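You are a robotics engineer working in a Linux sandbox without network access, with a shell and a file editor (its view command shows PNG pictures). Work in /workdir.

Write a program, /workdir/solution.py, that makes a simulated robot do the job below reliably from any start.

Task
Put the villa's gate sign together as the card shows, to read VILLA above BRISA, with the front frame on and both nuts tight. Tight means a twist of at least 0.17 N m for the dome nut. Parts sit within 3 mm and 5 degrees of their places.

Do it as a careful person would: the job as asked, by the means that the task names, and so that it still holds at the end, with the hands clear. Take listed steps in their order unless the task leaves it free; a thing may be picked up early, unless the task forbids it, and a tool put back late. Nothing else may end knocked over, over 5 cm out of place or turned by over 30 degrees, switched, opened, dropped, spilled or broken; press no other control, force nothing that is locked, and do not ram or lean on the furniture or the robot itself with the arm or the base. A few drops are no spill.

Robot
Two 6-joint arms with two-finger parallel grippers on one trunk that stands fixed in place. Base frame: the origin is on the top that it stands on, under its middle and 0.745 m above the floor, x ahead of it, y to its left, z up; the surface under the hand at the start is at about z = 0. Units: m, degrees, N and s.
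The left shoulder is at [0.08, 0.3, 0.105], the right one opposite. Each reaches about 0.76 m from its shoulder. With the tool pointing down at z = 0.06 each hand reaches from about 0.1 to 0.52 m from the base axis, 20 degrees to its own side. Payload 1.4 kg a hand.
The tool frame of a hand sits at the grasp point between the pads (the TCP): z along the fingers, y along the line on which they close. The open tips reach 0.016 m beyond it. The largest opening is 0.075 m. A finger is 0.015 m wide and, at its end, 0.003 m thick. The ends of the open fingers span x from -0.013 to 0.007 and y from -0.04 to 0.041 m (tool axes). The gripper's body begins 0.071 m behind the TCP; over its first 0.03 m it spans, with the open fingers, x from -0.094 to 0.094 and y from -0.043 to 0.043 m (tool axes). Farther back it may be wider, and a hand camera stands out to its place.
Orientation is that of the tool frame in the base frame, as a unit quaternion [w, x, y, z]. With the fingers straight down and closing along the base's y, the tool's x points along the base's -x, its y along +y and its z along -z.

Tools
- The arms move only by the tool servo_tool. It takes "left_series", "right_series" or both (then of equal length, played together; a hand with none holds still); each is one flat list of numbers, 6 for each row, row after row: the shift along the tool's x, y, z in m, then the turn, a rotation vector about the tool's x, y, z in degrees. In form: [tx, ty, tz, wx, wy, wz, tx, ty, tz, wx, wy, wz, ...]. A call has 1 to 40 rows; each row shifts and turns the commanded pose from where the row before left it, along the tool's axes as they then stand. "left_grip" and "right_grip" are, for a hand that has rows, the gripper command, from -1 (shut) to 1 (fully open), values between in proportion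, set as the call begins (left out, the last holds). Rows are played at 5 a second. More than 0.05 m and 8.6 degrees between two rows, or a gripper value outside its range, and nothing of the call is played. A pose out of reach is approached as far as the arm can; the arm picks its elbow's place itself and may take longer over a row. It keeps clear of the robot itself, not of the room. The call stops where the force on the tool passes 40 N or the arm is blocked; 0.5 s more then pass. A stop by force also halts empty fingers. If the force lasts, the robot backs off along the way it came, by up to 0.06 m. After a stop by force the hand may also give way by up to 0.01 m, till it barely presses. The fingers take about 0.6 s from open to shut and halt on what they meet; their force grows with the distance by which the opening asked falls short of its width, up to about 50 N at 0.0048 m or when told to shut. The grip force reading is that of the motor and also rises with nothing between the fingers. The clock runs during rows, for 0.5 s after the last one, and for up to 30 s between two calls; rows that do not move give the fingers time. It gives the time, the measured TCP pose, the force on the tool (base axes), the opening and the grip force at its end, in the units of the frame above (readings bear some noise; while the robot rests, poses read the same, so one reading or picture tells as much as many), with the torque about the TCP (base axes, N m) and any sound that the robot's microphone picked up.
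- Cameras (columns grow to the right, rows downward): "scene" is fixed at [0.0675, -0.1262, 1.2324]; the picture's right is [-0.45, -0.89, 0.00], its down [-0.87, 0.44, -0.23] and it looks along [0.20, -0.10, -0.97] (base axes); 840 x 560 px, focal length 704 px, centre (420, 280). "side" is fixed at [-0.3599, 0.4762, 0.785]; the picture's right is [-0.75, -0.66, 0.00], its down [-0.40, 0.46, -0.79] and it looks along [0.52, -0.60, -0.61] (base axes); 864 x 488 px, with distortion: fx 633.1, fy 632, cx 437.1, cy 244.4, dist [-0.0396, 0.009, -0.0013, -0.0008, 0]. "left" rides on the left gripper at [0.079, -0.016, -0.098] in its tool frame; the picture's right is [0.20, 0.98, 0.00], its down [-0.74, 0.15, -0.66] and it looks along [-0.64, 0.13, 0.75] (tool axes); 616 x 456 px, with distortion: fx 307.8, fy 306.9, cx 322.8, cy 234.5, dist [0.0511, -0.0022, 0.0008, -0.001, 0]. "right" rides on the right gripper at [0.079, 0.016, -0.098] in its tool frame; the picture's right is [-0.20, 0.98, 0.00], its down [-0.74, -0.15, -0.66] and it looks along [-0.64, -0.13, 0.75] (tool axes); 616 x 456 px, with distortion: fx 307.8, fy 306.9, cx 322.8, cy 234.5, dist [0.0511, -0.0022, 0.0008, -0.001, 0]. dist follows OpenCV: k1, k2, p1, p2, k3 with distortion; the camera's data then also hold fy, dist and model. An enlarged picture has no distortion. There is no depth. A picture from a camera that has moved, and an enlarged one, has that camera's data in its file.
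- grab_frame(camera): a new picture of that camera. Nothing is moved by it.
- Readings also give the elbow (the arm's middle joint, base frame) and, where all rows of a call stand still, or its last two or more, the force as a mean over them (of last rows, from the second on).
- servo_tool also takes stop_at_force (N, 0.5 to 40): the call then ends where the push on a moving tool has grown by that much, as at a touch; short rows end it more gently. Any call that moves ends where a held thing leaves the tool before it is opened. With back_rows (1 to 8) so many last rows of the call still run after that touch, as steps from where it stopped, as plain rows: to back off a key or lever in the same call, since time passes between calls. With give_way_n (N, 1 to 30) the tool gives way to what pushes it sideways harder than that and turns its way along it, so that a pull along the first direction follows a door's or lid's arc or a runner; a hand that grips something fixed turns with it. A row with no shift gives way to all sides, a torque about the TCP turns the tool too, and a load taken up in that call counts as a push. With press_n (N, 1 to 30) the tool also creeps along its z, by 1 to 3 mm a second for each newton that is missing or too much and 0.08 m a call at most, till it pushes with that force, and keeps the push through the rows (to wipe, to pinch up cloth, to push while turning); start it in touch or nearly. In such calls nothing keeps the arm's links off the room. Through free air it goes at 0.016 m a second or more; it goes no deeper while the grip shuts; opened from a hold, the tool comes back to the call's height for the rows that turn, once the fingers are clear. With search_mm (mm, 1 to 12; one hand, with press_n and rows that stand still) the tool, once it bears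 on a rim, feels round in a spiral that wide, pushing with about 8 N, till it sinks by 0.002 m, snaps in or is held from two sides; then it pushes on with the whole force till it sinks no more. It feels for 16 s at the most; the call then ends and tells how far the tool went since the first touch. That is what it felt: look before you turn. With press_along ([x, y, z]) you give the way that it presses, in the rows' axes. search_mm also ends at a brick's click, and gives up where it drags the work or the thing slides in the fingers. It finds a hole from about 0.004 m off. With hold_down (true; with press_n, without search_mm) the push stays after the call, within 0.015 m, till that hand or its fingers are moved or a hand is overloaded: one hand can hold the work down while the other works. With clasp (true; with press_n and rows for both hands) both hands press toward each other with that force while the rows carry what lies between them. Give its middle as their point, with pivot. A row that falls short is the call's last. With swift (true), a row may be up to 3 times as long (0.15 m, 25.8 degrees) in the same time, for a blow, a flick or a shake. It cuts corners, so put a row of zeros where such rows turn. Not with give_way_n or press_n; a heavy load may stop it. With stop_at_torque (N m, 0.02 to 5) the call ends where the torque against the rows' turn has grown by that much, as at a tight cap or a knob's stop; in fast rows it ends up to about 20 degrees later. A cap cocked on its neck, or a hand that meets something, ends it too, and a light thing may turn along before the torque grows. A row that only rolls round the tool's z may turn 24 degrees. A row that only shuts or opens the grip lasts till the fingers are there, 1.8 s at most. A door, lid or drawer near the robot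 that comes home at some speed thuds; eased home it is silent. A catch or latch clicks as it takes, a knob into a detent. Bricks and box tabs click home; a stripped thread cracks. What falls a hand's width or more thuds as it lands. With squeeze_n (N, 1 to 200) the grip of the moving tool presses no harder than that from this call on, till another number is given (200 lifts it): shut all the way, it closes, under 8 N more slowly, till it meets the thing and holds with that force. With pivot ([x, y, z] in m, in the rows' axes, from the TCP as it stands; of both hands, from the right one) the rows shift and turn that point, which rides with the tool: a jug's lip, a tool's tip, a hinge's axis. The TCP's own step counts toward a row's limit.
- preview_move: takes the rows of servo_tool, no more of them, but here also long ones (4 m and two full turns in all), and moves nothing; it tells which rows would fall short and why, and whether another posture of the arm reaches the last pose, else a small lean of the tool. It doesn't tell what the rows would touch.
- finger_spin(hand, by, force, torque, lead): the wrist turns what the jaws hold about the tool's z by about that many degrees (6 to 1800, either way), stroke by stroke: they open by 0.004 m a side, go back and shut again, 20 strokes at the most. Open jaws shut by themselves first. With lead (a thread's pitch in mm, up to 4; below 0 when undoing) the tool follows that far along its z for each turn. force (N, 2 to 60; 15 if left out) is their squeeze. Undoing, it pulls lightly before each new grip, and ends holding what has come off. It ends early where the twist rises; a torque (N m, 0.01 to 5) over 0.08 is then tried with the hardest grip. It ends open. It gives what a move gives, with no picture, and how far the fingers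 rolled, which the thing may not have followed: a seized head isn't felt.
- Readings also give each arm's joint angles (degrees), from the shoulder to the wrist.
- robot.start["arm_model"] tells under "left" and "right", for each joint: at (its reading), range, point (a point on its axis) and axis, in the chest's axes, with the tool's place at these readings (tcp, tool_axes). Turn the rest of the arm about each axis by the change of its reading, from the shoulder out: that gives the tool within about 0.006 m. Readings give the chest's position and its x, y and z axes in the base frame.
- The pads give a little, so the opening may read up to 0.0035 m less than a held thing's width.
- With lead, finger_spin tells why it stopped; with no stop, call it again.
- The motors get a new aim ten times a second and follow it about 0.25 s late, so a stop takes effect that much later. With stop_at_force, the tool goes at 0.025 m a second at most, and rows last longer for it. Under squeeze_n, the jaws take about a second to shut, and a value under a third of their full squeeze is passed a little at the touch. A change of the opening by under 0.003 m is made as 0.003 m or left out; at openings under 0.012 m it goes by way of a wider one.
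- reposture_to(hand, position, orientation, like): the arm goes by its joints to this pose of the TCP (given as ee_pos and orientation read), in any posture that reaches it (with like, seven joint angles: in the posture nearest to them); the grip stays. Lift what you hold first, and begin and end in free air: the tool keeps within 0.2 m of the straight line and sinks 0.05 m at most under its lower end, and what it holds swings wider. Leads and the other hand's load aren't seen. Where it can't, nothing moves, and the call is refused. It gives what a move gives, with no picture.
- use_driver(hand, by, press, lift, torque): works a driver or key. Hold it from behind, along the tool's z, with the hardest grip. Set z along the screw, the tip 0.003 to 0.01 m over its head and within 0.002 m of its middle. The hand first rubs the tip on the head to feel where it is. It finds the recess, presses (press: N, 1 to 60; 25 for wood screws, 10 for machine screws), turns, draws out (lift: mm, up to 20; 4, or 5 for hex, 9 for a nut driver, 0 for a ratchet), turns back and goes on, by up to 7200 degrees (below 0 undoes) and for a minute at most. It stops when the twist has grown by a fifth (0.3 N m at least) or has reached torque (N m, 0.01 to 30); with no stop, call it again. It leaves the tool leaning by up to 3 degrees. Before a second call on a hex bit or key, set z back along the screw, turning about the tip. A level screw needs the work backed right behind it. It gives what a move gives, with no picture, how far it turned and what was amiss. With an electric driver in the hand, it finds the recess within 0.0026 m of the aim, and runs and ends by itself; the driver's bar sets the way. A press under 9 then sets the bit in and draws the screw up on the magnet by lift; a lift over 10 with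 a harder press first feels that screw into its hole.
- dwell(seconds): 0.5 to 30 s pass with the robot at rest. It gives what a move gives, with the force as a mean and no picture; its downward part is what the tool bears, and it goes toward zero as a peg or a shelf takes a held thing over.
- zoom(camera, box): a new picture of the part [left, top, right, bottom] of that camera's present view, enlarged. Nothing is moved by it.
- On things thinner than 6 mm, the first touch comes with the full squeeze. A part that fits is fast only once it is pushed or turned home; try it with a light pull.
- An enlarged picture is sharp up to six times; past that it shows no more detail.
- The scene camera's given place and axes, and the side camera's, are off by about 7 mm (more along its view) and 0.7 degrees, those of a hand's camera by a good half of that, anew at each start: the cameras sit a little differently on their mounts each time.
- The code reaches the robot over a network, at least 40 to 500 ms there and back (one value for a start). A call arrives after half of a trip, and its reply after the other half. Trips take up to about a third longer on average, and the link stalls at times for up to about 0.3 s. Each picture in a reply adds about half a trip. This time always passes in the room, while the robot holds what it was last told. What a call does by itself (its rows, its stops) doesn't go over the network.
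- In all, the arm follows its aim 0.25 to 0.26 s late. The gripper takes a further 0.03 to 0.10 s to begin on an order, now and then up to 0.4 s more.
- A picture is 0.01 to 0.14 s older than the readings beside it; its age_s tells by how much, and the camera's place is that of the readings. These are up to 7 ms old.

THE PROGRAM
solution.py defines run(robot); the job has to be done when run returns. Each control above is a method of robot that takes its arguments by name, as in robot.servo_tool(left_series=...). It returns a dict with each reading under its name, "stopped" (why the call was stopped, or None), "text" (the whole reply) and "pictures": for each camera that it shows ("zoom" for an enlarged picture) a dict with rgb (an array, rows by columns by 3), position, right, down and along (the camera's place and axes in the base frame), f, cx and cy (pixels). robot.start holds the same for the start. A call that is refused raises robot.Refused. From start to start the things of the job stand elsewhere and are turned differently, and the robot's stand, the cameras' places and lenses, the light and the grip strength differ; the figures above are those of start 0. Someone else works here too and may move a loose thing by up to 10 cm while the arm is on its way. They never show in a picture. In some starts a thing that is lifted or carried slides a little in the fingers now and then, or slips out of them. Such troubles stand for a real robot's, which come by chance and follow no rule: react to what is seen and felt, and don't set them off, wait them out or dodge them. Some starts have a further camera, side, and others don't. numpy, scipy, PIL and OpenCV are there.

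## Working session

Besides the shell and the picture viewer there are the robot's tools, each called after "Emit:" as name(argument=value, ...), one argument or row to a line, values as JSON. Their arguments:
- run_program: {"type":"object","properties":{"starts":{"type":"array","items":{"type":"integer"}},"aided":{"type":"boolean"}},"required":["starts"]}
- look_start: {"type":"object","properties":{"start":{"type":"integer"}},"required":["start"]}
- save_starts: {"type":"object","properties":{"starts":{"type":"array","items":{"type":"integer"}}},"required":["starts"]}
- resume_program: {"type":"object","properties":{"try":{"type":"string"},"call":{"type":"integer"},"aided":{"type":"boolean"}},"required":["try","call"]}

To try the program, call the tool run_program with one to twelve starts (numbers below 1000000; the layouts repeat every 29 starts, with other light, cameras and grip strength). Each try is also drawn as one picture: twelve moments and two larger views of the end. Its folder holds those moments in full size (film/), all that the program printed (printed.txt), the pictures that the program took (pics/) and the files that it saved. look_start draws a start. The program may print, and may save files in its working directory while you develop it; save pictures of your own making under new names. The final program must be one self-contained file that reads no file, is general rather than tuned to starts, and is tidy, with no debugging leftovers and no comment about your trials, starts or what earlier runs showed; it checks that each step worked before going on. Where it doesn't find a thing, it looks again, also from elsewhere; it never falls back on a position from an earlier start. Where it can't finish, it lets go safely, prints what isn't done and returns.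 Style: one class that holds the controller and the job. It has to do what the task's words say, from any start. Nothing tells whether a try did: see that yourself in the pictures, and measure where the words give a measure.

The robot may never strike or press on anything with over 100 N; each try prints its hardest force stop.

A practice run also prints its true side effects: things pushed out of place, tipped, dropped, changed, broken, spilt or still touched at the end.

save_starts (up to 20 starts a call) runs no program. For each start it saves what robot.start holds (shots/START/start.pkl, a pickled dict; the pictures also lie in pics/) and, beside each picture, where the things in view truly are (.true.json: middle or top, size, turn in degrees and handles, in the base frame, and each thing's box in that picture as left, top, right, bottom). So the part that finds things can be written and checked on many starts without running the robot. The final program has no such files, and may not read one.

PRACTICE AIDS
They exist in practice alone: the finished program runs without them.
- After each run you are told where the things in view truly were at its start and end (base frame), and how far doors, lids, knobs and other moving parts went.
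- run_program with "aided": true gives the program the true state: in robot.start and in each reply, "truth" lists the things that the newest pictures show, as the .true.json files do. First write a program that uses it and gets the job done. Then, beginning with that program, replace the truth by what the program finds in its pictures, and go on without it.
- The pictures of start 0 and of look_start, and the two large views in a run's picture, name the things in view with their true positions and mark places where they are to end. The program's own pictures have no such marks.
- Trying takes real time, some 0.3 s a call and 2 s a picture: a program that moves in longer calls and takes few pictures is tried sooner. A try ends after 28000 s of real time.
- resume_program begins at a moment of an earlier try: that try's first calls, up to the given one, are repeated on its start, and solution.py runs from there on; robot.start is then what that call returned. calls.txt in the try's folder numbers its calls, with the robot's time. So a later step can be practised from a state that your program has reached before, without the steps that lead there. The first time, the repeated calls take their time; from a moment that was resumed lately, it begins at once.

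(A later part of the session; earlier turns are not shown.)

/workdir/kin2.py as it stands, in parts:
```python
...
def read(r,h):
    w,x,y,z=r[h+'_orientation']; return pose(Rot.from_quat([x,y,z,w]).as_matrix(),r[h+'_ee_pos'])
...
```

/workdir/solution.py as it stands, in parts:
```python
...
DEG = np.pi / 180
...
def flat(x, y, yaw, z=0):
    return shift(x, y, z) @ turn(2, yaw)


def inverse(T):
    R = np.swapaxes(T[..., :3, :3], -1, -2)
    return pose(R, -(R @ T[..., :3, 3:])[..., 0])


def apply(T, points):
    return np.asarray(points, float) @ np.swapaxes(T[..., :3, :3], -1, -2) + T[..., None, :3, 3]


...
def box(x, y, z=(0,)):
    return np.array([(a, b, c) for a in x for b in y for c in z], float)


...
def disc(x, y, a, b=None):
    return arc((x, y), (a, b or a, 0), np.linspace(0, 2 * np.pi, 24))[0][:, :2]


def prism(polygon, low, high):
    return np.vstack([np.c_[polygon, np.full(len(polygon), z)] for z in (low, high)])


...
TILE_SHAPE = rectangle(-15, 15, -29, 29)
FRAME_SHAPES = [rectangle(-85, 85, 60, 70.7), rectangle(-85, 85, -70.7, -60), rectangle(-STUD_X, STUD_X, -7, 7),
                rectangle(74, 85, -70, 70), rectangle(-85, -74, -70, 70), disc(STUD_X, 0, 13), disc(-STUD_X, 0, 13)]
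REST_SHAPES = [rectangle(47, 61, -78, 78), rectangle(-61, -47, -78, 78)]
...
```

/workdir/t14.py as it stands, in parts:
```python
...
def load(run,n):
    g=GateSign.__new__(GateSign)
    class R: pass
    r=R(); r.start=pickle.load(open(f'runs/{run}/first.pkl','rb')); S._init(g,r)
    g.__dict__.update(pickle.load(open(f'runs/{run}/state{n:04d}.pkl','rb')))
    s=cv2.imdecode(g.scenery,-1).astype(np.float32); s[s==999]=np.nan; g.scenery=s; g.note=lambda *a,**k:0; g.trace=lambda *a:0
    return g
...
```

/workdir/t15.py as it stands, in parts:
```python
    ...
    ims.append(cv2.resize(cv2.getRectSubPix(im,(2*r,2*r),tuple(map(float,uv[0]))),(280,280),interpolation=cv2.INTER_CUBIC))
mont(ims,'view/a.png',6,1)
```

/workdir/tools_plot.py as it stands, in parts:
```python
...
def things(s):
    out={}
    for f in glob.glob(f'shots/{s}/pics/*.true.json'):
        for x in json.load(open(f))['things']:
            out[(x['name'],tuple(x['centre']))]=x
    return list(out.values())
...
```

```bash
cd /workdir && cat parts/z_debug.py build.py ed.py sb.py ex.sh; ls runs | tail -20
```

```text
import pickle, os, time, sys
np.set_printoptions(precision=2, suppress=True, linewidth=200)
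def v6(T): return to_vector(T) / (1, 1, 1, DEG, DEG, DEG)
def _overlay(view, items, gamma=.7):
    im = (255 * (view['image'][..., 2::-1] / 255.) ** gamma).astype(np.uint8).copy()
    im[view['hidden'] > 0] = im[view['hidden'] > 0] // 4 * 3 + np.array([50, 0, 0], np.uint8)
    for model, T in items:
        pts, n, tg, good = find_edges(view, T, model, .7)
        if not len(pts): continue
        uv, d = project(view, apply(T, pts)); e = np.abs(((tg - uv) * n).sum(1)) * d / view['f']
        for p, g, ee, dd in zip(uv, good, e, d):
            cv2.circle(im, tuple(int(a) for a in (p - .5) * 16), 18, (0, 255, 0) if g and ee < 2.5 * np.hypot(.5 * dd / view['f'], .1) else (0, 0, 255), -1, cv2.LINE_AA, 4)
    return im
def _trace(self, text):
    with open('trace.txt', 'a') as f: f.write(f"{self.count if hasattr(self,'count') else 0} {self.reading.get('clock', 0):.0f}s {text}\n")
def _note(self, text, view=None, items=(), loud=False, chart=False):
    self.notes = getattr(self, 'notes', 0) + 1
    _trace(self, (f'[{self.notes}] ' if view is not None or chart else '') + text)
    if loud and getattr(self, 'verbose', False): print(text)
    if view is not None:
        im = _overlay(view, items); cv2.putText(im, f'{self.notes} {text[:12]}', (4, 16), 0, .5, (0, 0, 255), 1, cv2.LINE_AA)
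        cv2.imwrite(f'n{self.notes:04d}.jpg', im, [cv2.IMWRITE_JPEG_QUALITY, 85])
    if chart:
        H = self.heights(); im = cv2.applyColorMap(np.uint8(np.minimum(np.sqrt(H) * 16, 255)), cv2.COLORMAP_JET)
        cv2.imwrite(f'n{self.notes:04d}.jpg', np.ascontiguousarray(np.swapaxes(im, 0, 1)[::-1, ::-1]))
    if loud or chart:
        state = {k: v for k, v in self.__dict__.items() if k not in ('robot', 'fixtures', 'lens', 'reading', 'scenery') and not callable(v)}
        state['scenery'] = cv2.imencode('.png', np.nan_to_num(self.scenery, nan=999).astype(np.uint16))[1]
        pickle.dump(state, open(f"state{self.count:04d}.pkl", 'wb'))
GateSign.note, GateSign.trace = _note, _trace
def _odd(self, reply):
    usual = ('left_', 'right_', 'clock', 'chest', 'text', 'pictures', 'stopped', 'truth')
    extra = {k: str(v)[:90] for k, v in reply.items() if not k.startswith(usual) and 'allow a turn' not in k and 'every row' not in k and 'times; it' not in k}
    if extra or reply.get('stopped'): self.trace(f"ODD {extra} {reply.get('stopped')}")
    if os.path.exists('/workdir/verbose'): self.trace(reply['text'])
GateSign.odd = _odd
_init = GateSign.__init__
def _resume(self, robot):
    path = '/workdir/resume.txt'
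    if robot.start.get('clock', 0) > 1 and os.path.exists(path):
        d, n = open(path).read().split()[:2]
        first = pickle.load(open(f'{d}/first.pkl', 'rb')); start = robot.start
        class R: pass
        r = R(); r.start = first; _init(self, r); self.robot = robot
        self.__dict__.update(pickle.load(open(f'{d}/state{int(n):04d}.pkl', 'rb')))
        s = cv2.imdecode(self.scenery, -1).astype(np.float32); s[s == 999] = np.nan; self.scenery = s
        self.reading.update(robot.servo_tool(left_series=[0.] * 6)); self.count += 1
        survey = self.survey
        def skip(): del self.survey
        self.survey = skip
    else:
        first = robot.start; _init(self, robot)
    pickle.dump({k: v for k, v in first.items() if k != 'truth'}, open('first.pkl', 'wb'))
GateSign.__init__ = _resume
import sys,re,glob
final='final' in sys.argv
s=''.join(open(f).read() for f in sorted(glob.glob('/workdir/parts/*.py')) if not (final and 'z_debug' in f))
if final: s=''.join(l for l in s.splitlines(True) if not l.rstrip().endswith('#D'))
compile(s,'solution.py','exec'); open('/workdir/solution.py','w').write(s); print(len(s.splitlines()),'lines')
A,B,C,D=['/workdir/parts/'+f for f in ('a_geom.py','b_vision.py','c_grasp.py','d_class.py')]
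def sub(path, old, new):
    s=open(path).read(); assert s.count(old)==1, (path, s.count(old), old[:70]); open(path,'w').write(s.replace(old,new))
def between(path, a, b, new):
    s=open(path).read(); assert s.count(a)==1,(a,s.count(a)); i=s.index(a); j=s.index(b,i) if b else len(s); open(path,'w').write(s[:i]+new+s[j:])
"""sb.py run-glob [context] : setbacks and oddities of runs"""
import sys,glob,re
ctx=int(sys.argv[2]) if len(sys.argv)>2 else 4
for d in sorted(glob.glob('/workdir/runs/'+sys.argv[1])):
    L=[l.rstrip() for l in open(d+'/trace.txt')]
    K=[l for l in L if ' seen ' not in l and ' lag ' not in l]
    print('#####',d.split('/')[-1],'moves',sum('==' in l for l in L),'hovers',sum(' hover ' in l for l in L),'penalties',[l.split()[-1] for l in L if 'penalty' in l])
    for i,l in enumerate(K):
        if 'SETBACK' in l:
            last=[k for k in K[:i] if '==' in k][-1:]
            for k in dict.fromkeys(last+K[max(0,i-ctx):i+1]): print('  ',k[:140])
            print()
        elif 'ODD' in l and 'torque grew' not in l and 'would fall' not in l or 'survey: missing' in l and '{}' not in l: print('  ',l[:170])
#!/bin/sh
cd /workdir && python3 build.py && cat exp/$1.py >> solution.py
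026_start5
027_start5
028_start5
029_start5
030_start14
030_start20
030_start27
030_start9
031_start9
032_start9
033_start9
034_start9
035_start20
036_start20
037_start13
037_start14
037_start20
037_start23
037_start6
037_start7
```

```bash
cd /workdir && for s in 6 7 14; do echo == $s; grep -A1 " routes " runs/037_start$s/trace.txt | grep -v "^--" | paste - - | grep lag | sed 's/worst//; s/was.*//' | head -14 | cut -c1-150; done
```

```text
== 6
0 0s routes left [142.  15.  72.  82.  90.   0.]  77	2 7s lag [-0.2   0.46  0.12 -0.15 -0.49 -0.41] 
3 7s routes right [-142.   15.   72.   82.   90.    0.]  63	5 15s lag [-0.1   0.36  0.11 -0.07 -0.07 -0.2 ] 
21 15s routes right [ 55.  14.  97.  68.  90. -45.]  0	24 37s lag [-0.16  0.25  0.01  0.06 -0.26 -0.18] 
25 37s routes right [-60.   8. 104.  66.  91.  -1.]  0	27 44s lag [-0.13  0.36  0.13 -0.05 -0.37 -0.16] 
28 44s routes right [  5.   5. 109.  65.  92.  45.]  0	30 50s lag [-0.06 -0.03  0.14 -0.12 -0.35 -0.32] 
34 54s lag [-0.21  0.42  0.23 -0.27 -0.42 -0.31] 
46 74s lag [-0.23  0.36 -0.05  0.12 -0.3  -0.05] 
58 88s routes right [-59.   8. 109.  61.  93.  -7.]  0	60 96s lag [-0.19  0.46  0.14 -0.05 -0.38 -0.21] 
68 106s routes right [  8.   6. 111.  62.  92.  96.]  0	70 112s lag [-0.21  0.14 -0.07  0.17 -0.51 -0.14] 
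86 134s lag [-0.08  0.22  0.62 -0.52 -0.33 -0.26] 
96 154s lag [-0.14  0.38  0.   -0.05 -0.22 -0.25] 
108 168s routes right [ 36.  36.  69.  73.  92. -27.]  0	110 172s lag [-0.29  0.05  0.59 -0.51 -0.52 -0.44] 
120 185s routes right [ 10.  -8. 125.  63.  92. -81.]  0	122 190s lag [-0.22  0.08  0.34 -0.35 -0.29 -0.41] 
138 213s lag [-0.1   0.13  0.01 -0.03 -0.3  -0.18] 
== 7
0 0s routes left [142.  15.  72.  82.  90.   0.]  69	2 7s lag [-0.31  0.25  0.33 -0.44 -0.36 -0.39] 
3 7s routes right [-142.   15.   72.   82.   90.    0.]  61	5 14s lag [ 0.03  0.31  0.08 -0.25 -0.44 -0.03] 
21 14s routes left [-30.  10. 103.  67.  90. -50.]  0	23 30s lag [-0.09  0.34  0.33 -0.45 -0.26 -0.05] 
24 30s routes left [ 3. 21. 89. 73. 91.  3.]  0	26 34s lag [-0.15  0.28  0.03 -0.09 -0.31 -0.15] 
27 34s routes left [-69.  38.  64.  82.  91. -69.]  0	29 40s lag [-0.25  0.41  0.35 -0.32 -0.35 -0.35] 
33 46s lag [-0.3   0.07  0.11 -0.01 -0.42 -0.18] 
43 59s lag [-0.23  0.41 -0.16  0.06 -0.41 -0.12] 
57 82s lag [-0.46 -0.09  0.67 -0.39 -0.47 -0.3 ] 
59 90s lag [-0.24  0.46  0.05 -0.19 -0.34 -0.51] 
62 96s lag [ 0.11  0.37  0.37 -0.31 -0.16 -0.06] 
65 101s lag [-0.08  0.3   0.4  -0.41 -0.39 -0.37] 
67 101s routes right [-65.  -2. 120.  63.  90.  66.]  0	69 108s lag [-0.13 -0.23  0.87 -0.69 -0.31 -0.18] 
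79 119s routes right [ 53.  27.  83.  70.  89. -32.]  0	81 128s lag [-0.02 -0.02  0.47 -0.32 -0.47 -0.23] 
99 149s lag [-0.09 -0.19  0.69 -0.37 -0.38 -0.28] 
== 14
0 0s routes left [142.  15.  72.  82.  90.   0.]  65	2 7s lag [ 0.04  0.28  0.38 -0.26  0.06  0.14] 
3 7s routes right [-142.   15.   72.   82.   90.    0.]  64	5 15s lag [-0.22  0.36  0.37 -0.19 -0.37 -0.18] 
27 15s routes left [75.  0. 90. 85. 90.  0.]  0	29 34s lag [-0.19  0.16  0.45 -0.41 -0.4  -0.38] 
29 34s routes right [-75.   0.  90.  85.  90.   0.]  0	31 39s lag [-0.18  0.22  0.27 -0.07 -0.49 -0.28] 
39 39s routes left [30.  0. 90. 85. 90.  0.]  0	41 48s lag [ 0.01  0.32  0.01 -0.1   0.02 -0.06] 
41 48s routes right [-30.   0.  90.  85.  90.   0.]  0	43 52s lag [-0.19  0.14  0.22 -0.02 -0.5  -0.47] 
51 52s routes right [-142.   15.   72.   82.   90.    0.]  0	53 64s lag [-0.09  0.47  0.11 -0.11 -0.23 -0.29] 
53 64s routes left [-56.  22.  87.  71.  90. -56.]  0	55 69s lag [-0.15  0.27  0.3  -0.36 -0.29 -0.26] 
56 69s routes left [ 16.   3. 111.  70.  90.  17.]  0	58 75s lag [-0.09  0.38  0.06 -0.12 -0.25 -0.06] 
59 75s routes left [-34.  36.  68.  80.  89. 107.]  0	61 82s lag [-0.2   0.47 -0.17  0.09 -0.3  -0.24] 
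62 82s routes left [ 112.    0.   90.   85.   90. -100.]  0	65 96s lag [-0.19  0.4  -0.01 -0.23 -0.22 -0.21] 
68 96s routes left [  67.    0.   90.   85.   90. -100.]  0	70 102s lag [-0.15  0.22  0.31 -0.39 -0.41 -0.24] 
72 102s routes left [  22.    0.   90.   85.   90. -100.]  0	74 108s lag [-0.08  0.06  0.28 -0.31 -0.22 -0.28] 
77 108s routes left [ -23.    0.   90.   85.   90. -100.]  0	79 115s lag [-0.39  0.07  0.24  0.01 -0.33 -0.63] 
```

```bash
cd /workdir && grep -n "== nut" runs/037_start23/trace.txt | head -3; n=$(grep -n "== nut" runs/037_start23/trace.txt | head -1 | cut -d: -f1); sed -n "$n,\$p" runs/037_start23/trace.txt | grep -v " lag " | head -60 | cut -c1-170
```

```text
1224:1182 2136s == nut None at [406. 320.   0.  -0.] left cost 0.2 grasp 25.5 0.0 to -1
1182 2136s == nut None at [406. 320.   0.  -0.] left cost 0.2 grasp 25.5 0.0 to -1
1182 2136s routes left [-2. 20. 96. 65. 89. 86.] worst 0
1183 2136s routes left [-2. 20. 96. 65. 89. 86.] worst 0
1186 2142s [502] sight nut moved [1.6  2.39 0.18 0.   0.   0.  ] 0.81 55
1188 2144s [503] sight nut moved [-0.33  0.16  0.07 -0.   -0.   -0.  ] 0.76 52
1188 2144s hover 15: miss 0.97 [-0.92  0.32  0.89  0.09  0.03 -0.27]
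1189 2147s sunk to [-0.79 -0.55  1.3   0.01  0.12 -0.27]
1191 2149s [504] grip moved it [ 0.27  0.45  0.79 -1.93  0.39 -0.07] 0.69; planned [-0.07  1.31  2.88 -2.04  0.39 -0.34]
1191 2149s gripped 22.4 force 55.0
1193 2152s [506] hold nut changed [ 0.14 -0.26  0.03  0.   -0.    0.  ] 0.55 22
1193 2152s routes left [  -2.   -4.  117.   67.   89. -106.] worst 0
1196 2161s [507] hold nut changed [ 0.04 -0.19  0.04 -0.   -0.   -0.  ] 0.88 36
1196 2161s [508] sight sign moved [ 0.48  0.8   0.63 -0.22 -0.47  0.17] 0.86 118
1198 2164s [509] hold nut changed [-0.09 -0.1   0.02 -0.    0.   -0.  ] 0.78 32
1198 2164s [510] sight sign moved [-0.14  0.22  0.42 -0.05 -0.06 -0.02] 0.92 110
1198 2164s hover 16: miss 0.81 [-0.07 -0.81  0.33 -0.04 -0.13 -0.25]
1200 2166s [511] hold nut changed [ 0.21  0.09  0.02 -0.   -0.   -0.  ] 0.90 37
1200 2166s [512] sight sign moved [-0.68  0.04 -0.42  0.04  0.16  0.07] 0.88 105
1200 2166s hover 4: miss 0.44 [ 0.44  0.02 -0.93 -0.1  -0.14 -0.08]
1201 2169s sunk to [ 0.95 -0.94 -3.73  0.36  0.22 -0.01]
1206 2188s [513] sight sign moved [ 0.28 -0.38 -0.17 -0.1  -0.06 -0.1 ] 0.85 120
1207 2188s [514] nut at -99.65 -0.09 13.61 0.10 7 sign [309.86 135.54 -90.54]
1207 2188s SETBACK the nut is not on its stud
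1208 2192s routes left [142.  15.  72.  82.  90.   0.] worst 0
1212 2199s [516] seen sign None [310.66 136.22  -7.91  -0.49  -0.25 -90.64] share 0.92 404 letter 1.00 1.00
1213 2199s upright 0.87 59 toppled 0.72 66 tilt 175 hole 0.19
1213 2199s [517] seen nut None [499.46 291.83  -0.01  -0.    -0.    -0.  ] share 0.87 59 letter 1.00 1.00
1214 2199s upright 0.54 37 toppled 0.84 57 tilt 94 hole 0.08
1214 2199s [518] seen nut None [ 374.42  262.7    -3.08   -0.     -0.   -140.55] share 0.84 57 letter 1.00 1.00
1214 2199s [519] survey: missing {}
1214 2199s == toppled nut None at [ 374.  262.    0. -141.] left cost 7.4 grasp 25.5 3.4 to None
1214 2199s routes left [ -9.   3. 115.  47.  73. -49.] worst 0
1215 2199s routes left [ -9.   3. 115.  47.  73. -49.] worst 0
1218 2211s [521] sight toppled nut moved [-1.18  0.39  0.02  0.   -0.    1.14] 0.91 62
1220 2214s [522] sight toppled nut moved [ 0.35 -0.05 -0.06 -0.   -0.    0.07] 0.81 55
1220 2214s hover 15: miss 0.43 [-0.01  0.04  1.12  0.01 -0.18  0.17]
1221 2217s sunk to [ 0.32  1.24  0.34 -0.4   0.18  0.03]
1223 2218s [523] grip moved it [-1.16 -1.32 -0.86 -0.02 -1.83  0.46] 0.76; planned [-1.38  0.17  0.51  0.43 -1.53  0.47]
1223 2218s gripped 22.4 force 54.9
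1225 2222s [525] hold toppled nut changed [-1.97  0.27  0.08  0.   -0.    3.23] 0.81 21
1225 2222s routes left [ 44.   6. 128.  55. 126. -73.] worst 0
1227 2226s ODD {} stopped in row 13 (left hand): the held thing left the tool; the commanded pose is now the measured one
1227 2226s SETBACK the left arm was stopped: stopped in row 13 (left hand): the held thing left the tool; the commanded pose is now the measured one
1228 2227s routes left [ 14.   8. 110.  41.  85. -14.] worst 0
1232 2237s sunk to [-0.64 -0.58 -0.22  0.05  0.02 -0.16]
1235 2242s [527] sight toppled nut moved [18.34 -7.82 -0.    0.   -0.    4.4 ] 0.06 4
1235 2242s routes left [142.  15.  72.  82.  90.   0.] worst 0
1239 2249s [528] seen sign None [310.68 136.22  -8.    -0.48  -0.27 -90.64] share 0.94 414 letter 1.00 1.00
1240 2249s upright 0.69 47 toppled 0.64 59 tilt 178 hole 0.46
1240 2249s [529] seen nut None [ 342.5   281.43   -6.79   -0.     -0.   -160.03] share 0.64 59 letter 1.00 1.00
1241 2249s upright 0.79 54 toppled 0.71 65 tilt 176 hole 0.18
1241 2249s [530] seen nut None [499.44 291.8   -0.01   0.    -0.     0.  ] share 0.79 54 letter 1.00 1.00
1241 2249s [531] survey: missing {}
1241 2249s == toppled nut None at [ 341.  280.    0. -160.] left cost 33.5 grasp 25.5 0.0 to [345. 295. 120.]
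1241 2249s routes left [  2.  14. 102.  64.  89. -21.] worst 0
1242 2249s routes left [  2.  14. 102.  64.  89. -21.] worst 0
1245 2262s [533] sight toppled nut moved [-0.99 -1.15 -0.02  0.   -0.    1.9 ] 0.72 66
1247 2264s [534] sight toppled nut moved [ 0.01  0.25  0.06  0.    0.   -0.02] 0.76 70
1247 2264s hover 15: miss 1.42 [ 0.24  1.4   0.03  0.33 -0.11  0.11]
1249 2267s [535] sight toppled nut moved [ 0.02  0.04  0.05 -0.    0.   -0.  ] 0.66 61
```

```bash
cd /workdir && cat > /tmp/n.py <<'E'
import glob,re
for d in sorted(glob.glob('runs/0[23]*')):
    try: L=[l.rstrip() for l in open(d+'/trace.txt')]
    except: continue
    for i,l in enumerate(L):
        if 'hover 4:' in l:
            nxt=[k for k in L[i+1:i+4] if 'sunk' in k or 'hover' in k][:1]
            if nxt and 'sunk' in nxt[0]:
                at=[]
                for k in L[i+2:]:
                    if '==' in k or 'hover 4:' in k: break
                    if 'nut at' in k: at.append(k.split('nut at')[1].split()[2])
                print(d[5:],l.split()[0], 'hover',l.split('[')[1][:18],'| sunk',nxt[0].split('[')[1][:18],'|',' '.join(at))
E
python3 /tmp/n.py | head -40
```

```text
020_start1 378 hover  0.36  0.19 -0.38  | sunk -1.43 -0.18 -2.62  | 22.57 21.98 21.41 20.20 19.69 19.09 18.88 17.69 17.20 16.92 17.13
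020_start1 518 hover -0.1  -0.27 -1.04  | sunk -0.65  0.34 -4.4   | 
020_start1 526 hover -0.04 -0.2  -0.95  | sunk -0.24 -0.16 -4.02  | 25.41 24.77 24.03 23.63 23.03 22.37 21.57 21.09 20.13 19.98
020_start2 615 hover  0.44  0.34 -0.13  | sunk -0.11 -0.54 -3.56  | 24.39 24.14 23.63 22.83 21.90 21.67 20.85 20.34 20.02 18.90 18.92
020_start2 747 hover  0.11  0.2  -0.06  | sunk  0.15  0.31 -2.35  | 23.63 23.08 22.57 21.91 21.02 20.35 20.02 19.48 18.57 18.79
025_start3 480 hover -0.01  0.17 -1.84  | sunk -0.15 -0.54 -2.78  | 23.69 23.11 22.44 22.20 20.99 20.35 19.85 19.15 18.30 18.10
025_start3 604 hover  0.01  0.36 -1.    | sunk -0.79 -0.17 -2.03  | 24.03 23.47 22.76 23.19 21.64 21.06 20.27 19.70 19.18 18.63
025_start4 482 hover -0.31 -0.1   0.62  | sunk -1.15 -0.62 -3.35  | 23.95 23.51 22.78 22.13 21.34 20.92 20.20 19.82 19.20 18.54 18.43
025_start4 592 hover -0.29 -0.24  1.23  | sunk -1.38 -0.72 -3.23  | 23.38 22.92 22.33 21.63 21.29 20.64 20.05 19.85 18.69 18.56 18.26
025_start5 563 hover -0.43 -0.19 -0.09  | sunk -0.94 -0.04 -2.89  | 22.85 22.43 21.71 21.08 20.58 19.93 19.30 18.62 17.94 17.68
025_start5 707 hover -0.11  0.44  0.12  | sunk -0.67  0.11 -3.6   | 23.94 23.32 22.68 22.14 21.64 21.04 20.33 20.15 18.98 18.56
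030_start20 598 hover -0.42  0.39  0.47  | sunk -0.46 -0.21 -2.88  | 22.95 22.25 21.73 21.11 20.60 19.88 19.35 18.82 17.93 17.71
030_start27 457 hover  0.04  0.32  0.62  | sunk -0.49  0.16 -2.67  | 23.43 22.90 22.31 21.46 21.27 20.67 19.90 19.41 18.63 18.14 17.97
030_start27 598 hover -0.1   0.41  0.07  | sunk -0.14 -0.02 -3.86  | 24.85 24.25 23.64 23.09 22.24 21.64 20.97 20.92 19.87 19.11
030_start9 540 hover -0.06  0.18 -0.28  | sunk -0.19  0.12 -2.75  | 23.45 23.00 22.15 21.51 21.13 20.25 19.98 19.34 18.34 18.31
030_start9 719 hover  0.08 -0.46  0.1   | sunk -0.16  0.06 -3.29  | 23.90 23.29 22.51 22.14 21.45 21.01 20.29 19.85 19.22 18.60 18.64
037_start13 575 hover  0.05  0.17 -0.53  | sunk -1.03 -0.13 -3.15  | 23.66 22.97 22.27 21.80 22.12 20.62 19.82 19.32 18.82 18.22 18.04
037_start13 715 hover  0.14  0.06  0.75  | sunk  0.07  0.14 -2.71  | 23.76 23.09 22.58 22.50 21.49 20.72 20.17 19.64 18.89 18.64
037_start14 656 hover -0.3  -0.02  0.28  | sunk -0.45  0.   -2.65  | 23.25 22.79 22.18 21.60 21.10 20.49 19.77 19.02 18.31 18.02
037_start14 777 hover  0.25 -0.48 -0.4   | sunk -0.64  0.1  -1.78  | 24.30 23.68 22.85 22.38 21.81 21.27 20.42 20.04 19.33 19.32
037_start20 480 hover -0.5   0.22 -0.05  | sunk -1.52 -0.12 -1.18  | 23.47 23.38 22.48 21.66 20.91 20.35 19.85 18.80 18.51 18.08
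037_start20 609 hover  0.24 -0.39 -0.03  | sunk  0.3  -0.2  -4.18  | 22.84 22.64 21.97 21.08 20.51 19.93 19.48 18.69 17.85 17.76
037_start23 1200 hover  0.44  0.02 -0.93  | sunk  0.95 -0.94 -3.73  | 13.61
037_start6 404 hover -0.22 -0.39  0.59  | sunk -0.74 -0.22 -2.36  | 23.23 22.39 21.90 20.90 20.55 19.74 19.38 18.49 17.95 17.19
037_start6 527 hover  0.54  0.15  0.79  | sunk -0.42 -0.61 -4.5   | 
037_start6 533 hover  0.06 -0.36 -0.35  | sunk -0.78 -0.48 -4.17  | 23.97 23.87 23.06 22.33 21.81 21.39 20.63 20.00 19.45 18.94 18.89
037_start7 584 hover -0.19  0.5   0.1   | sunk -1.    0.2  -1.43  | 23.38 22.74 22.09 21.70 20.93 20.37 19.63 19.26 18.79 17.98 17.84
037_start7 722 hover -0.53 -0.02  0.17  | sunk -0.72  0.58 -4.8   | 
037_start7 728 hover  0.2  -0.27 -0.05  | sunk -0.32  0.39 -3.92  | 24.36 23.70 23.13 22.42 21.58 21.34 20.78 20.02 19.42 19.12
```

```bash
cd /workdir && python3 build.py >/dev/null && cat > /tmp/o.py <<'E'
import json,glob,sys
sys.path.insert(0,'/workdir')
from solution import *
for s in range(29):
    f=glob.glob(f'shots/{s}/pics/*scene.true.json')
    T=json.load(open(f[0]))
    T=T if isinstance(T,list) else T.get('things',T)
    if s==0: print(str(T)[:900])
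    break
E
python3 /tmp/o.py | head -20; grep -n "== tile" runs/037_start23/trace.txt | head -30 | cut -c1-130
```

```text
[{'name': 'letter tile', 'centre': [0.096, -0.519, 0.005], 'size': [0.03, 0.058, 0.009], 'yaw': -89.0, 'tilt': 0, 'foot_top_z': [0.0, 0.009], 'box': [598, 303, 630, 340]}, {'name': 'letter tile', 'centre': [0.446, 0.086, 0.005], 'size': [0.03, 0.058, 0.009], 'yaw': -62.0, 'tilt': 0, 'foot_top_z': [0.0, 0.009], 'box': [200, 281, 237, 314]}, {'name': 'letter tile', 'centre': [0.12, -0.642, 0.005], 'size': [0.03, 0.058, 0.009], 'yaw': -82.0, 'tilt': 0, 'foot_top_z': [0.0, 0.009], 'box': [649, 261, 684, 297]}, {'name': 'letter tile', 'centre': [0.318, 0.033, 0.005], 'size': [0.03, 0.058, 0.009], 'yaw': -40.0, 'tilt': 0, 'foot_top_z': [0.0, 0.009], 'box': [256, 336, 293, 361]}, {'name': 'letter tile', 'centre': [0.184, -0.385, 0.005], 'size': [0.03, 0.058, 0.009], 'yaw': -114.0, 'tilt': 0, 'foot_top_z': [0.0, 0.009]}, {'name': 'letter tile', 'centre': [0.182, -0.077, 0.005], 'size': [0.03, 0.
112:129 211s == tile B at [280. 391.   0. -96.] left cost 1.3 grasp 58 0.0 to (1, 0)
149:158 264s == tile V at [492.  76.   0.  46.] left cost 2.7 grasp 58 0.4 to (0, 0)
186:188 314s == tile I at [172. -11.   0.  17.] left cost 1.0 grasp 58 0.0 to (0, 1)
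233:220 361s == tile L at [457. 151.   0. -56.] left cost 1.9 grasp 58 0.4 to (0, 2)
280:252 405s == tile R at [ 172. -173.    0.  152.] right cost 10.3 grasp 30 0.5 to [ 225.  -35. -150.]
299:273 450s == tile R at [ 226.  -35.    0. -150.] left cost 1.0 grasp 58 0.0 to (1, 1)
337:303 507s == tile I at [409. 462.   0. 174.] left cost 10.2 grasp 58 0.0 to [315. 325. -90.]
357:323 542s == tile I at [315. 325.   0. -90.] left cost 0.9 grasp 58 0.0 to (1, 2)
401:353 588s == tile S at [170. 182.   0. 175.] left cost 10.5 grasp 58 0.4 to [285. 325.  90.]
424:375 627s == tile S at [284. 324.   0.  90.] left cost 1.0 grasp 58 0.0 to (1, 3)
458:399 669s == tile A at [ 140.  444.    0. -143.] left cost 10.1 grasp 58 0.0 to [285. 325.  90.]
478:419 706s == tile A at [285. 325.   0.  90.] left cost 1.0 grasp 58 0.0 to (1, 4)
516:445 751s == tile A at [  94. -156.    0.   56.] right cost 22.6 grasp 58 0.4 to [195. -65.  30.]
535:466 795s == tile A at [196. -65.   0.  30.] left cost 13.2 grasp 58 0.0 to (0, 4)
796:765 1356s == tile L at [481. -34.   0. -95.] right cost 6.2 grasp 58 1.8 to (0, 3)
1000:1006 1816s == tile L at [479. -39.   0. -95.] left cost 18.3 grasp 58 7.1 to [255. -35.   0.]
1040:1041 1874s == tile L at [475. -23.   0. -91.] right cost 6.4 grasp 58 1.8 to (0, 3)
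1064:1061 1915s == tile L at [474. -23.   0. -91.] left cost 10.1 grasp 58 4.0 to (0, 3)
```

```bash
cd /workdir && cat offline.py t6.py t14.py | head -120; cat exp/x11.py exp/x12.py
```

```text
import sys,pickle,time; sys.path.insert(0,'/workdir')
from solution import *; import solution
from tools_plot import things
class R: pass
def make(s):
    r=R(); r.start=pickle.load(open(f'/workdir/shots/{s}/start.pkl','rb')); g=GateSign.__new__(GateSign); solution._init(g,r); g.note=g.trace=lambda *a,**k:None
    th=things(s); v=make_view(r.start['pictures']['scene'],camera_pose(r.start['pictures']['scene']))
    sg=[x for x in th if x['name']=='sign back']
    S=flat(sg[0]['centre'][0]*1000-14,sg[0]['centre'][1]*1000,-90*DEG) if sg else spot(v,'sign',0,(200,450,-400,400))[0][1]
    g.sign=dict(kind='sign',letter=None,pose=S,mapped=S); g.scenery[:]=0; g.sign_found=True; letters=iter(np.random.default_rng(s).permutation(list('VILLABRISA')))
    for x in th:
        k={'letter tile':'tile','dome nut':'nut','front frame':'frame'}.get(x['name']); T=flat(x['centre'][0]*1000,x['centre'][1]*1000,x['yaw']*DEG*(k!='nut'),14*(k=='frame'))
        if k: g.loose.append(dict(kind=k,letter=next(letters) if k=="tile" else None,pose=T,mapped=T)); g.ground.append(T[:2,3]); g.rest=T if k=="frame" else g.rest
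    for y,rad in ((500,53),(-520,47)): paint(g.scenery,flat(420,S[1,3]+y,0),disc(0,0,rad+15),POT_TOP,0)
    return g
if __name__=='__main__':
  for s in map(int,sys.argv[1:]):
    g=make(s); out=[]; t=time.time()
    for _ in range(24):
        if len(g.nuts)==2: break
        try: move,part,finish,where=g.next_move()
        except RuntimeError as e: out.append(str(e)); break
        if not np.isfinite(move[0]): out.append(f"FAIL {part['kind']} {v6(part['pose'])[[0,1,5]]}"); break
        c,h,gr,T,fin=move; out.append(f"{part['kind'][0]}{h[0].upper()}{c:.0f}"+('' if fin else '>'))
        if c>45 and out[-2:-1]==out[-1:]: out.append(f"STUCK {v6(part['pose'])[[0,1,5]]}"); break
        if not fin: part['pose']=T; continue
        g.loose=[p for p in g.loose if p is not part]
        if part['kind']=='tile': g.tiles[where]=g.slot_pose(where)
        elif part['kind']=='frame': g.frame=T
        else: g.nuts[where]=True
    print(s,' '.join(out),f'{time.time()-t:.0f}s',flush=True)
import json,glob,numpy as np,cv2
import solution as S
from solution import *
np.set_printoptions(precision=2,suppress=True,linewidth=200)
def loadview(f):
    j=json.load(open(f)); j['rgb']=cv2.imread(f[:-5]+'.png')[...,::-1]; return make_view(j,camera_pose(j))
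if __name__=='__main__':
  sign0=flat(320,-250,-90*DEG)
  V=[]
  for f in sorted(glob.glob('runs/008_start0/pics/*_zoom.json')):
    j=json.load(open(f))
    if 'position' not in j or j['position'][2]>.5 or j['f']>330: continue
    v=loadview(f); tool=None
    if np.hypot(*(v['pose'][:2,3]-sign0[:2,3]))>200: continue
    T,sh,n=locate(v,sign_edges,sign0,25,(25,25,25,5,5,5))
    if n>70: V.append((f,v,T,n))
  print(len(V))
  V=V[::2]
  for t,w in ((2.5,7),(3,7.4),(3.5,7.8),(4,8.2),(4.5,8.7),(5,9)):
    S.PLATE_TOP=t; S.WALL_TOP=w; E=[]; Z=[]
    for f,v,T,n in V:
        T,sh,n=fit([v],sign_edges,T,(5,5,5,3,3,3),[1,.6,.6])
        pts,nn,tg,good=find_edges(v,T,sign_edges,.6); uv,d=project(v,apply(T,pts)); e=((tg-uv)*nn).sum(1)*d/v['f']; E+=list(np.abs(e[good]))
        for slot in ((1,0),(1,4)):
            U,sh,n=locate(v,tile_edges,T@GateSign.slot_pose(slot),3,(3,3,3,.5,.5,2))
            if sh>.8 and n>70: Z.append((inverse(T)@U)[:3,3]-GateSign.slot_pose(slot)[:3,3])
    print(t,np.median(E),np.mean(np.minimum(E,.4)),len(Z),np.mean(Z,0),np.std(Z,0))
def zoomfile(run,call):
    calls=[int(l.split()[0]) for l in open(f'runs/{run}/calls.txt') if 'zoom' in l and l.split()[0].isdigit()]
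    return sorted(glob.glob(f'runs/{run}/pics/*_zoom.json'),key=lambda f:int(f.split('/')[-1].split('_')[0]))[calls.index(call)-len(calls)]
from t6 import *
import pickle
def load(run,n):
    g=GateSign.__new__(GateSign)
    class R: pass
    r=R(); r.start=pickle.load(open(f'runs/{run}/first.pkl','rb')); S._init(g,r)
    g.__dict__.update(pickle.load(open(f'runs/{run}/state{n:04d}.pkl','rb')))
    s=cv2.imdecode(g.scenery,-1).astype(np.float32); s[s==999]=np.nan; g.scenery=s; g.note=lambda *a,**k:0; g.trace=lambda *a:0
    return g
if __name__=='__main__':
  g=load('035_start20',611); part=g.loose[1]; g.avoided=[]
  (part,places,_,_,extra),=g.jobs(); goals=g.sign['pose']@places; H=g.heights([part]); G=GRASPS[part['kind']]
  for hand in SIDE:
    print(hand, g.effort(hand,part['pose'][None],G,H,'points',4)[0].reshape(-1,5).T)
    print(g.effort(hand,goals,G,H,'closed',4).min(0).reshape(-1,5).T)
  for lean in (35,41,45,-35,-41,-45,-48):
    gr=make_grasps([((0,0,9),0,25.5,42,0,True,90)],[lean])[0]; P=apply(gr['tool'],gr['points']); i=(P[:,2]-HAND_MARGIN).argmin(); print(lean,P[i,2],gr['points'][i])
  for n,yaw in ((523,93),(529,93),(541,93),(543,93),(556,93),(558,93),(584,0),(611,0),(691,0),(589,0),(591,0)):
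    v=loadview(zoomfile('035_start20',n)); g0=(244,-54) if yaw else (226,-97) if n>600 else (224,-35)
    g0=spot(v,'nut',0,np.repeat(g0,2)+(-50,50,-50,50))[0][1][:2,3]; res=[]
    for tilt in (110,120,130,140,150) if yaw else (180,):
        T=turn(1,tilt*DEG)@shift(z=-8); rest=shift(z=12)@T
        T,sh,c=locate(v,partial(nut_edges,rest=rest),flat(*g0,yaw*DEG),6,(6,6,10,3,10,30 if yaw else .01))
        res.append((c,sh,np.arccos((T@rest)[2,2])/DEG,(T@rest)[2,3]))
    print(n,np.array(max(res)))

def run(robot):
    g = GateSign(robot)
    for _ in range(3):
        g.advance()
        if len(g.tiles) > 3: break

def run(robot):
    g = GateSign.__new__(GateSign); _init(g, Fake(robot)); hand='right'; g.scenery[:]=0
    for r in (500, 485, 450, 400, 330, 250, 160):
        T = max((flat(60+r*np.cos(.3), -300+r*np.sin(.3), y, 62) @ DOWN for y in np.arange(0,6.3,.3)), key=lambda T: leeway(g.joints_for(hand,shift(z=15)@T)))
        try:
            g.travel(hand, g.posture(hand, shift(z=15)@T))
            print('r',r,np.round(g.joints(hand)/DEG), 'dq', (g.posture(hand,T)-g.posture(hand,shift(z=15)@T))/DEG)
            E=[];H=[];X=[]
            for k in range(6):
                g.steer(hand, shift(z=15)@T); H.append(g.height_over(hand,T)-15); a=g.tool(hand)@shift(z=TIP)
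                E.append(g.sink(hand,T)); X.append((g.tool(hand)@shift(z=TIP)-a)[:2,3])
            print(' hover',np.array(H),'sink',np.array(E),'side',np.mean(X,0),np.std(X,0))
        except RuntimeError as e: print(r,e)
class Fake:
    def __init__(s, r): s.r=r; s.start={**pickle.load(open('/workdir/runs/030_start9/first.pkl','rb')), **{k:v for k,v in r.start.items() if k!='pictures'}}
    def __getattr__(s,k): return getattr(s.r,k)
```

```bash
cd /workdir && cat > /tmp/o.py <<'E'
import sys
sys.path.insert(0,'/workdir')
from solution import *
from tools_plot import things
import matplotlib; matplotlib.use('Agg'); import matplotlib.pyplot as plt
fig,ax=plt.subplots(2,4,figsize=(16,8)); k=0
for s in range(29):
    th=things(s); fr=[x for x in th if x['name']=='front frame']
    if not fr: print(s,'no frame'); continue
    F=flat(fr[0]['centre'][0]*1000,fr[0]['centre'][1]*1000,fr[0]['yaw']*DEG)
    near=[]
    for x in th:
        if x['name'] in('letter tile','dome nut'):
            T=inverse(F)@flat(x['centre'][0]*1000,x['centre'][1]*1000,x['yaw']*DEG)
            P=apply(T,box(np.linspace(-15,15,7),np.linspace(-29,29,13)) if 'tile' in x['name'] else prism(disc(0,0,13),0,0))
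            d=min(-max(cv2.pointPolygonTest(np.float32(sh),tuple(map(float,p[:2])),True) for p in P) for sh in FRAME_SHAPES)
            if d<8: near.append((x['name'],T,d))
    if near:
        print(s,[(n,round(d,1)) for n,_,d in near])
        if k<8:
            a=ax.flat[k]; k+=1; a.set_title(str(s)); a.set_aspect(1)
            for sh in FRAME_SHAPES+REST_SHAPES: a.fill(*sh.T,c='k',alpha=.4)
            for n,T,d in near: a.fill(*apply(T,prism(TILE_SHAPE if 'tile' in n else disc(0,0,13),0,0))[:,:2].T,c='b',alpha=.5)
plt.tight_layout(); plt.savefig('view/a.png',dpi=70)
E
python3 /tmp/o.py | head -30
```

```text
Traceback (most recent call last):
  File "/tmp/o.py", line 5, in <module>
    import matplotlib; matplotlib.use('Agg'); import matplotlib.pyplot as plt
    ^^^^^^^^^^^^^^^^^
ModuleNotFoundError: No module named 'matplotlib'
```

View /workdir/view/a.png

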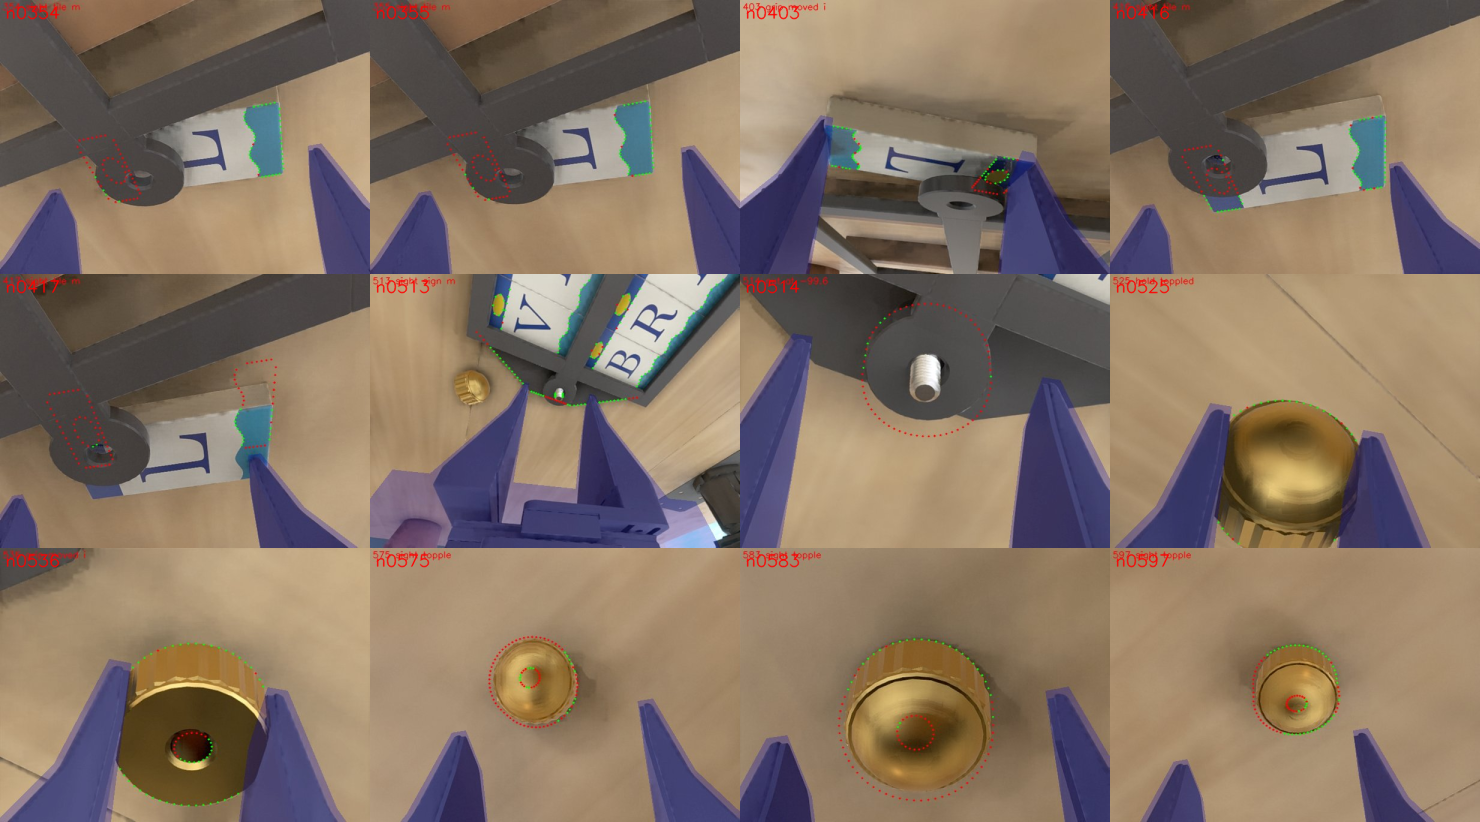

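```bash
cd /workdir && python3 - <<'E'
s=open('/tmp/o.py').read()
s=s.replace("import matplotlib; matplotlib.use('Agg'); import matplotlib.pyplot as plt\nfig,ax=plt.subplots(2,4,figsize=(16,8)); k=0","ims=[]")
s=s[:s.index("        if k<8")]+'''        im=np.full((300,360,3),255,np.uint8); px=lambda P:np.int32(P*(1,-1)+(180,150))
        for n,T,d in near: cv2.fillPoly(im,[px(apply(T,prism(TILE_SHAPE if 'tile' in n else disc(0,0,13),0,0))[:4 if 'tile' in n else 24,:2])],(255,120,0))
        for sh in FRAME_SHAPES+REST_SHAPES: cv2.polylines(im,[px(sh)],True,(0,0,0))
        cv2.putText(im,str(s),(5,20),0,.7,(0,0,255)); ims.append(im)
ims+=[ims[0]*0]*(-len(ims)%4); cv2.imwrite('view/a.png',np.vstack([np.hstack(ims[i:i+4]) for i in range(0,len(ims),4)]))
'''
open('/tmp/o.py','w').write(s)
E
python3 /tmp/o.py | head -30
```

```text
9 [('letter tile', -11.7)]
13 [('letter tile', -2.5)]
23 [('letter tile', -10.0)]
```

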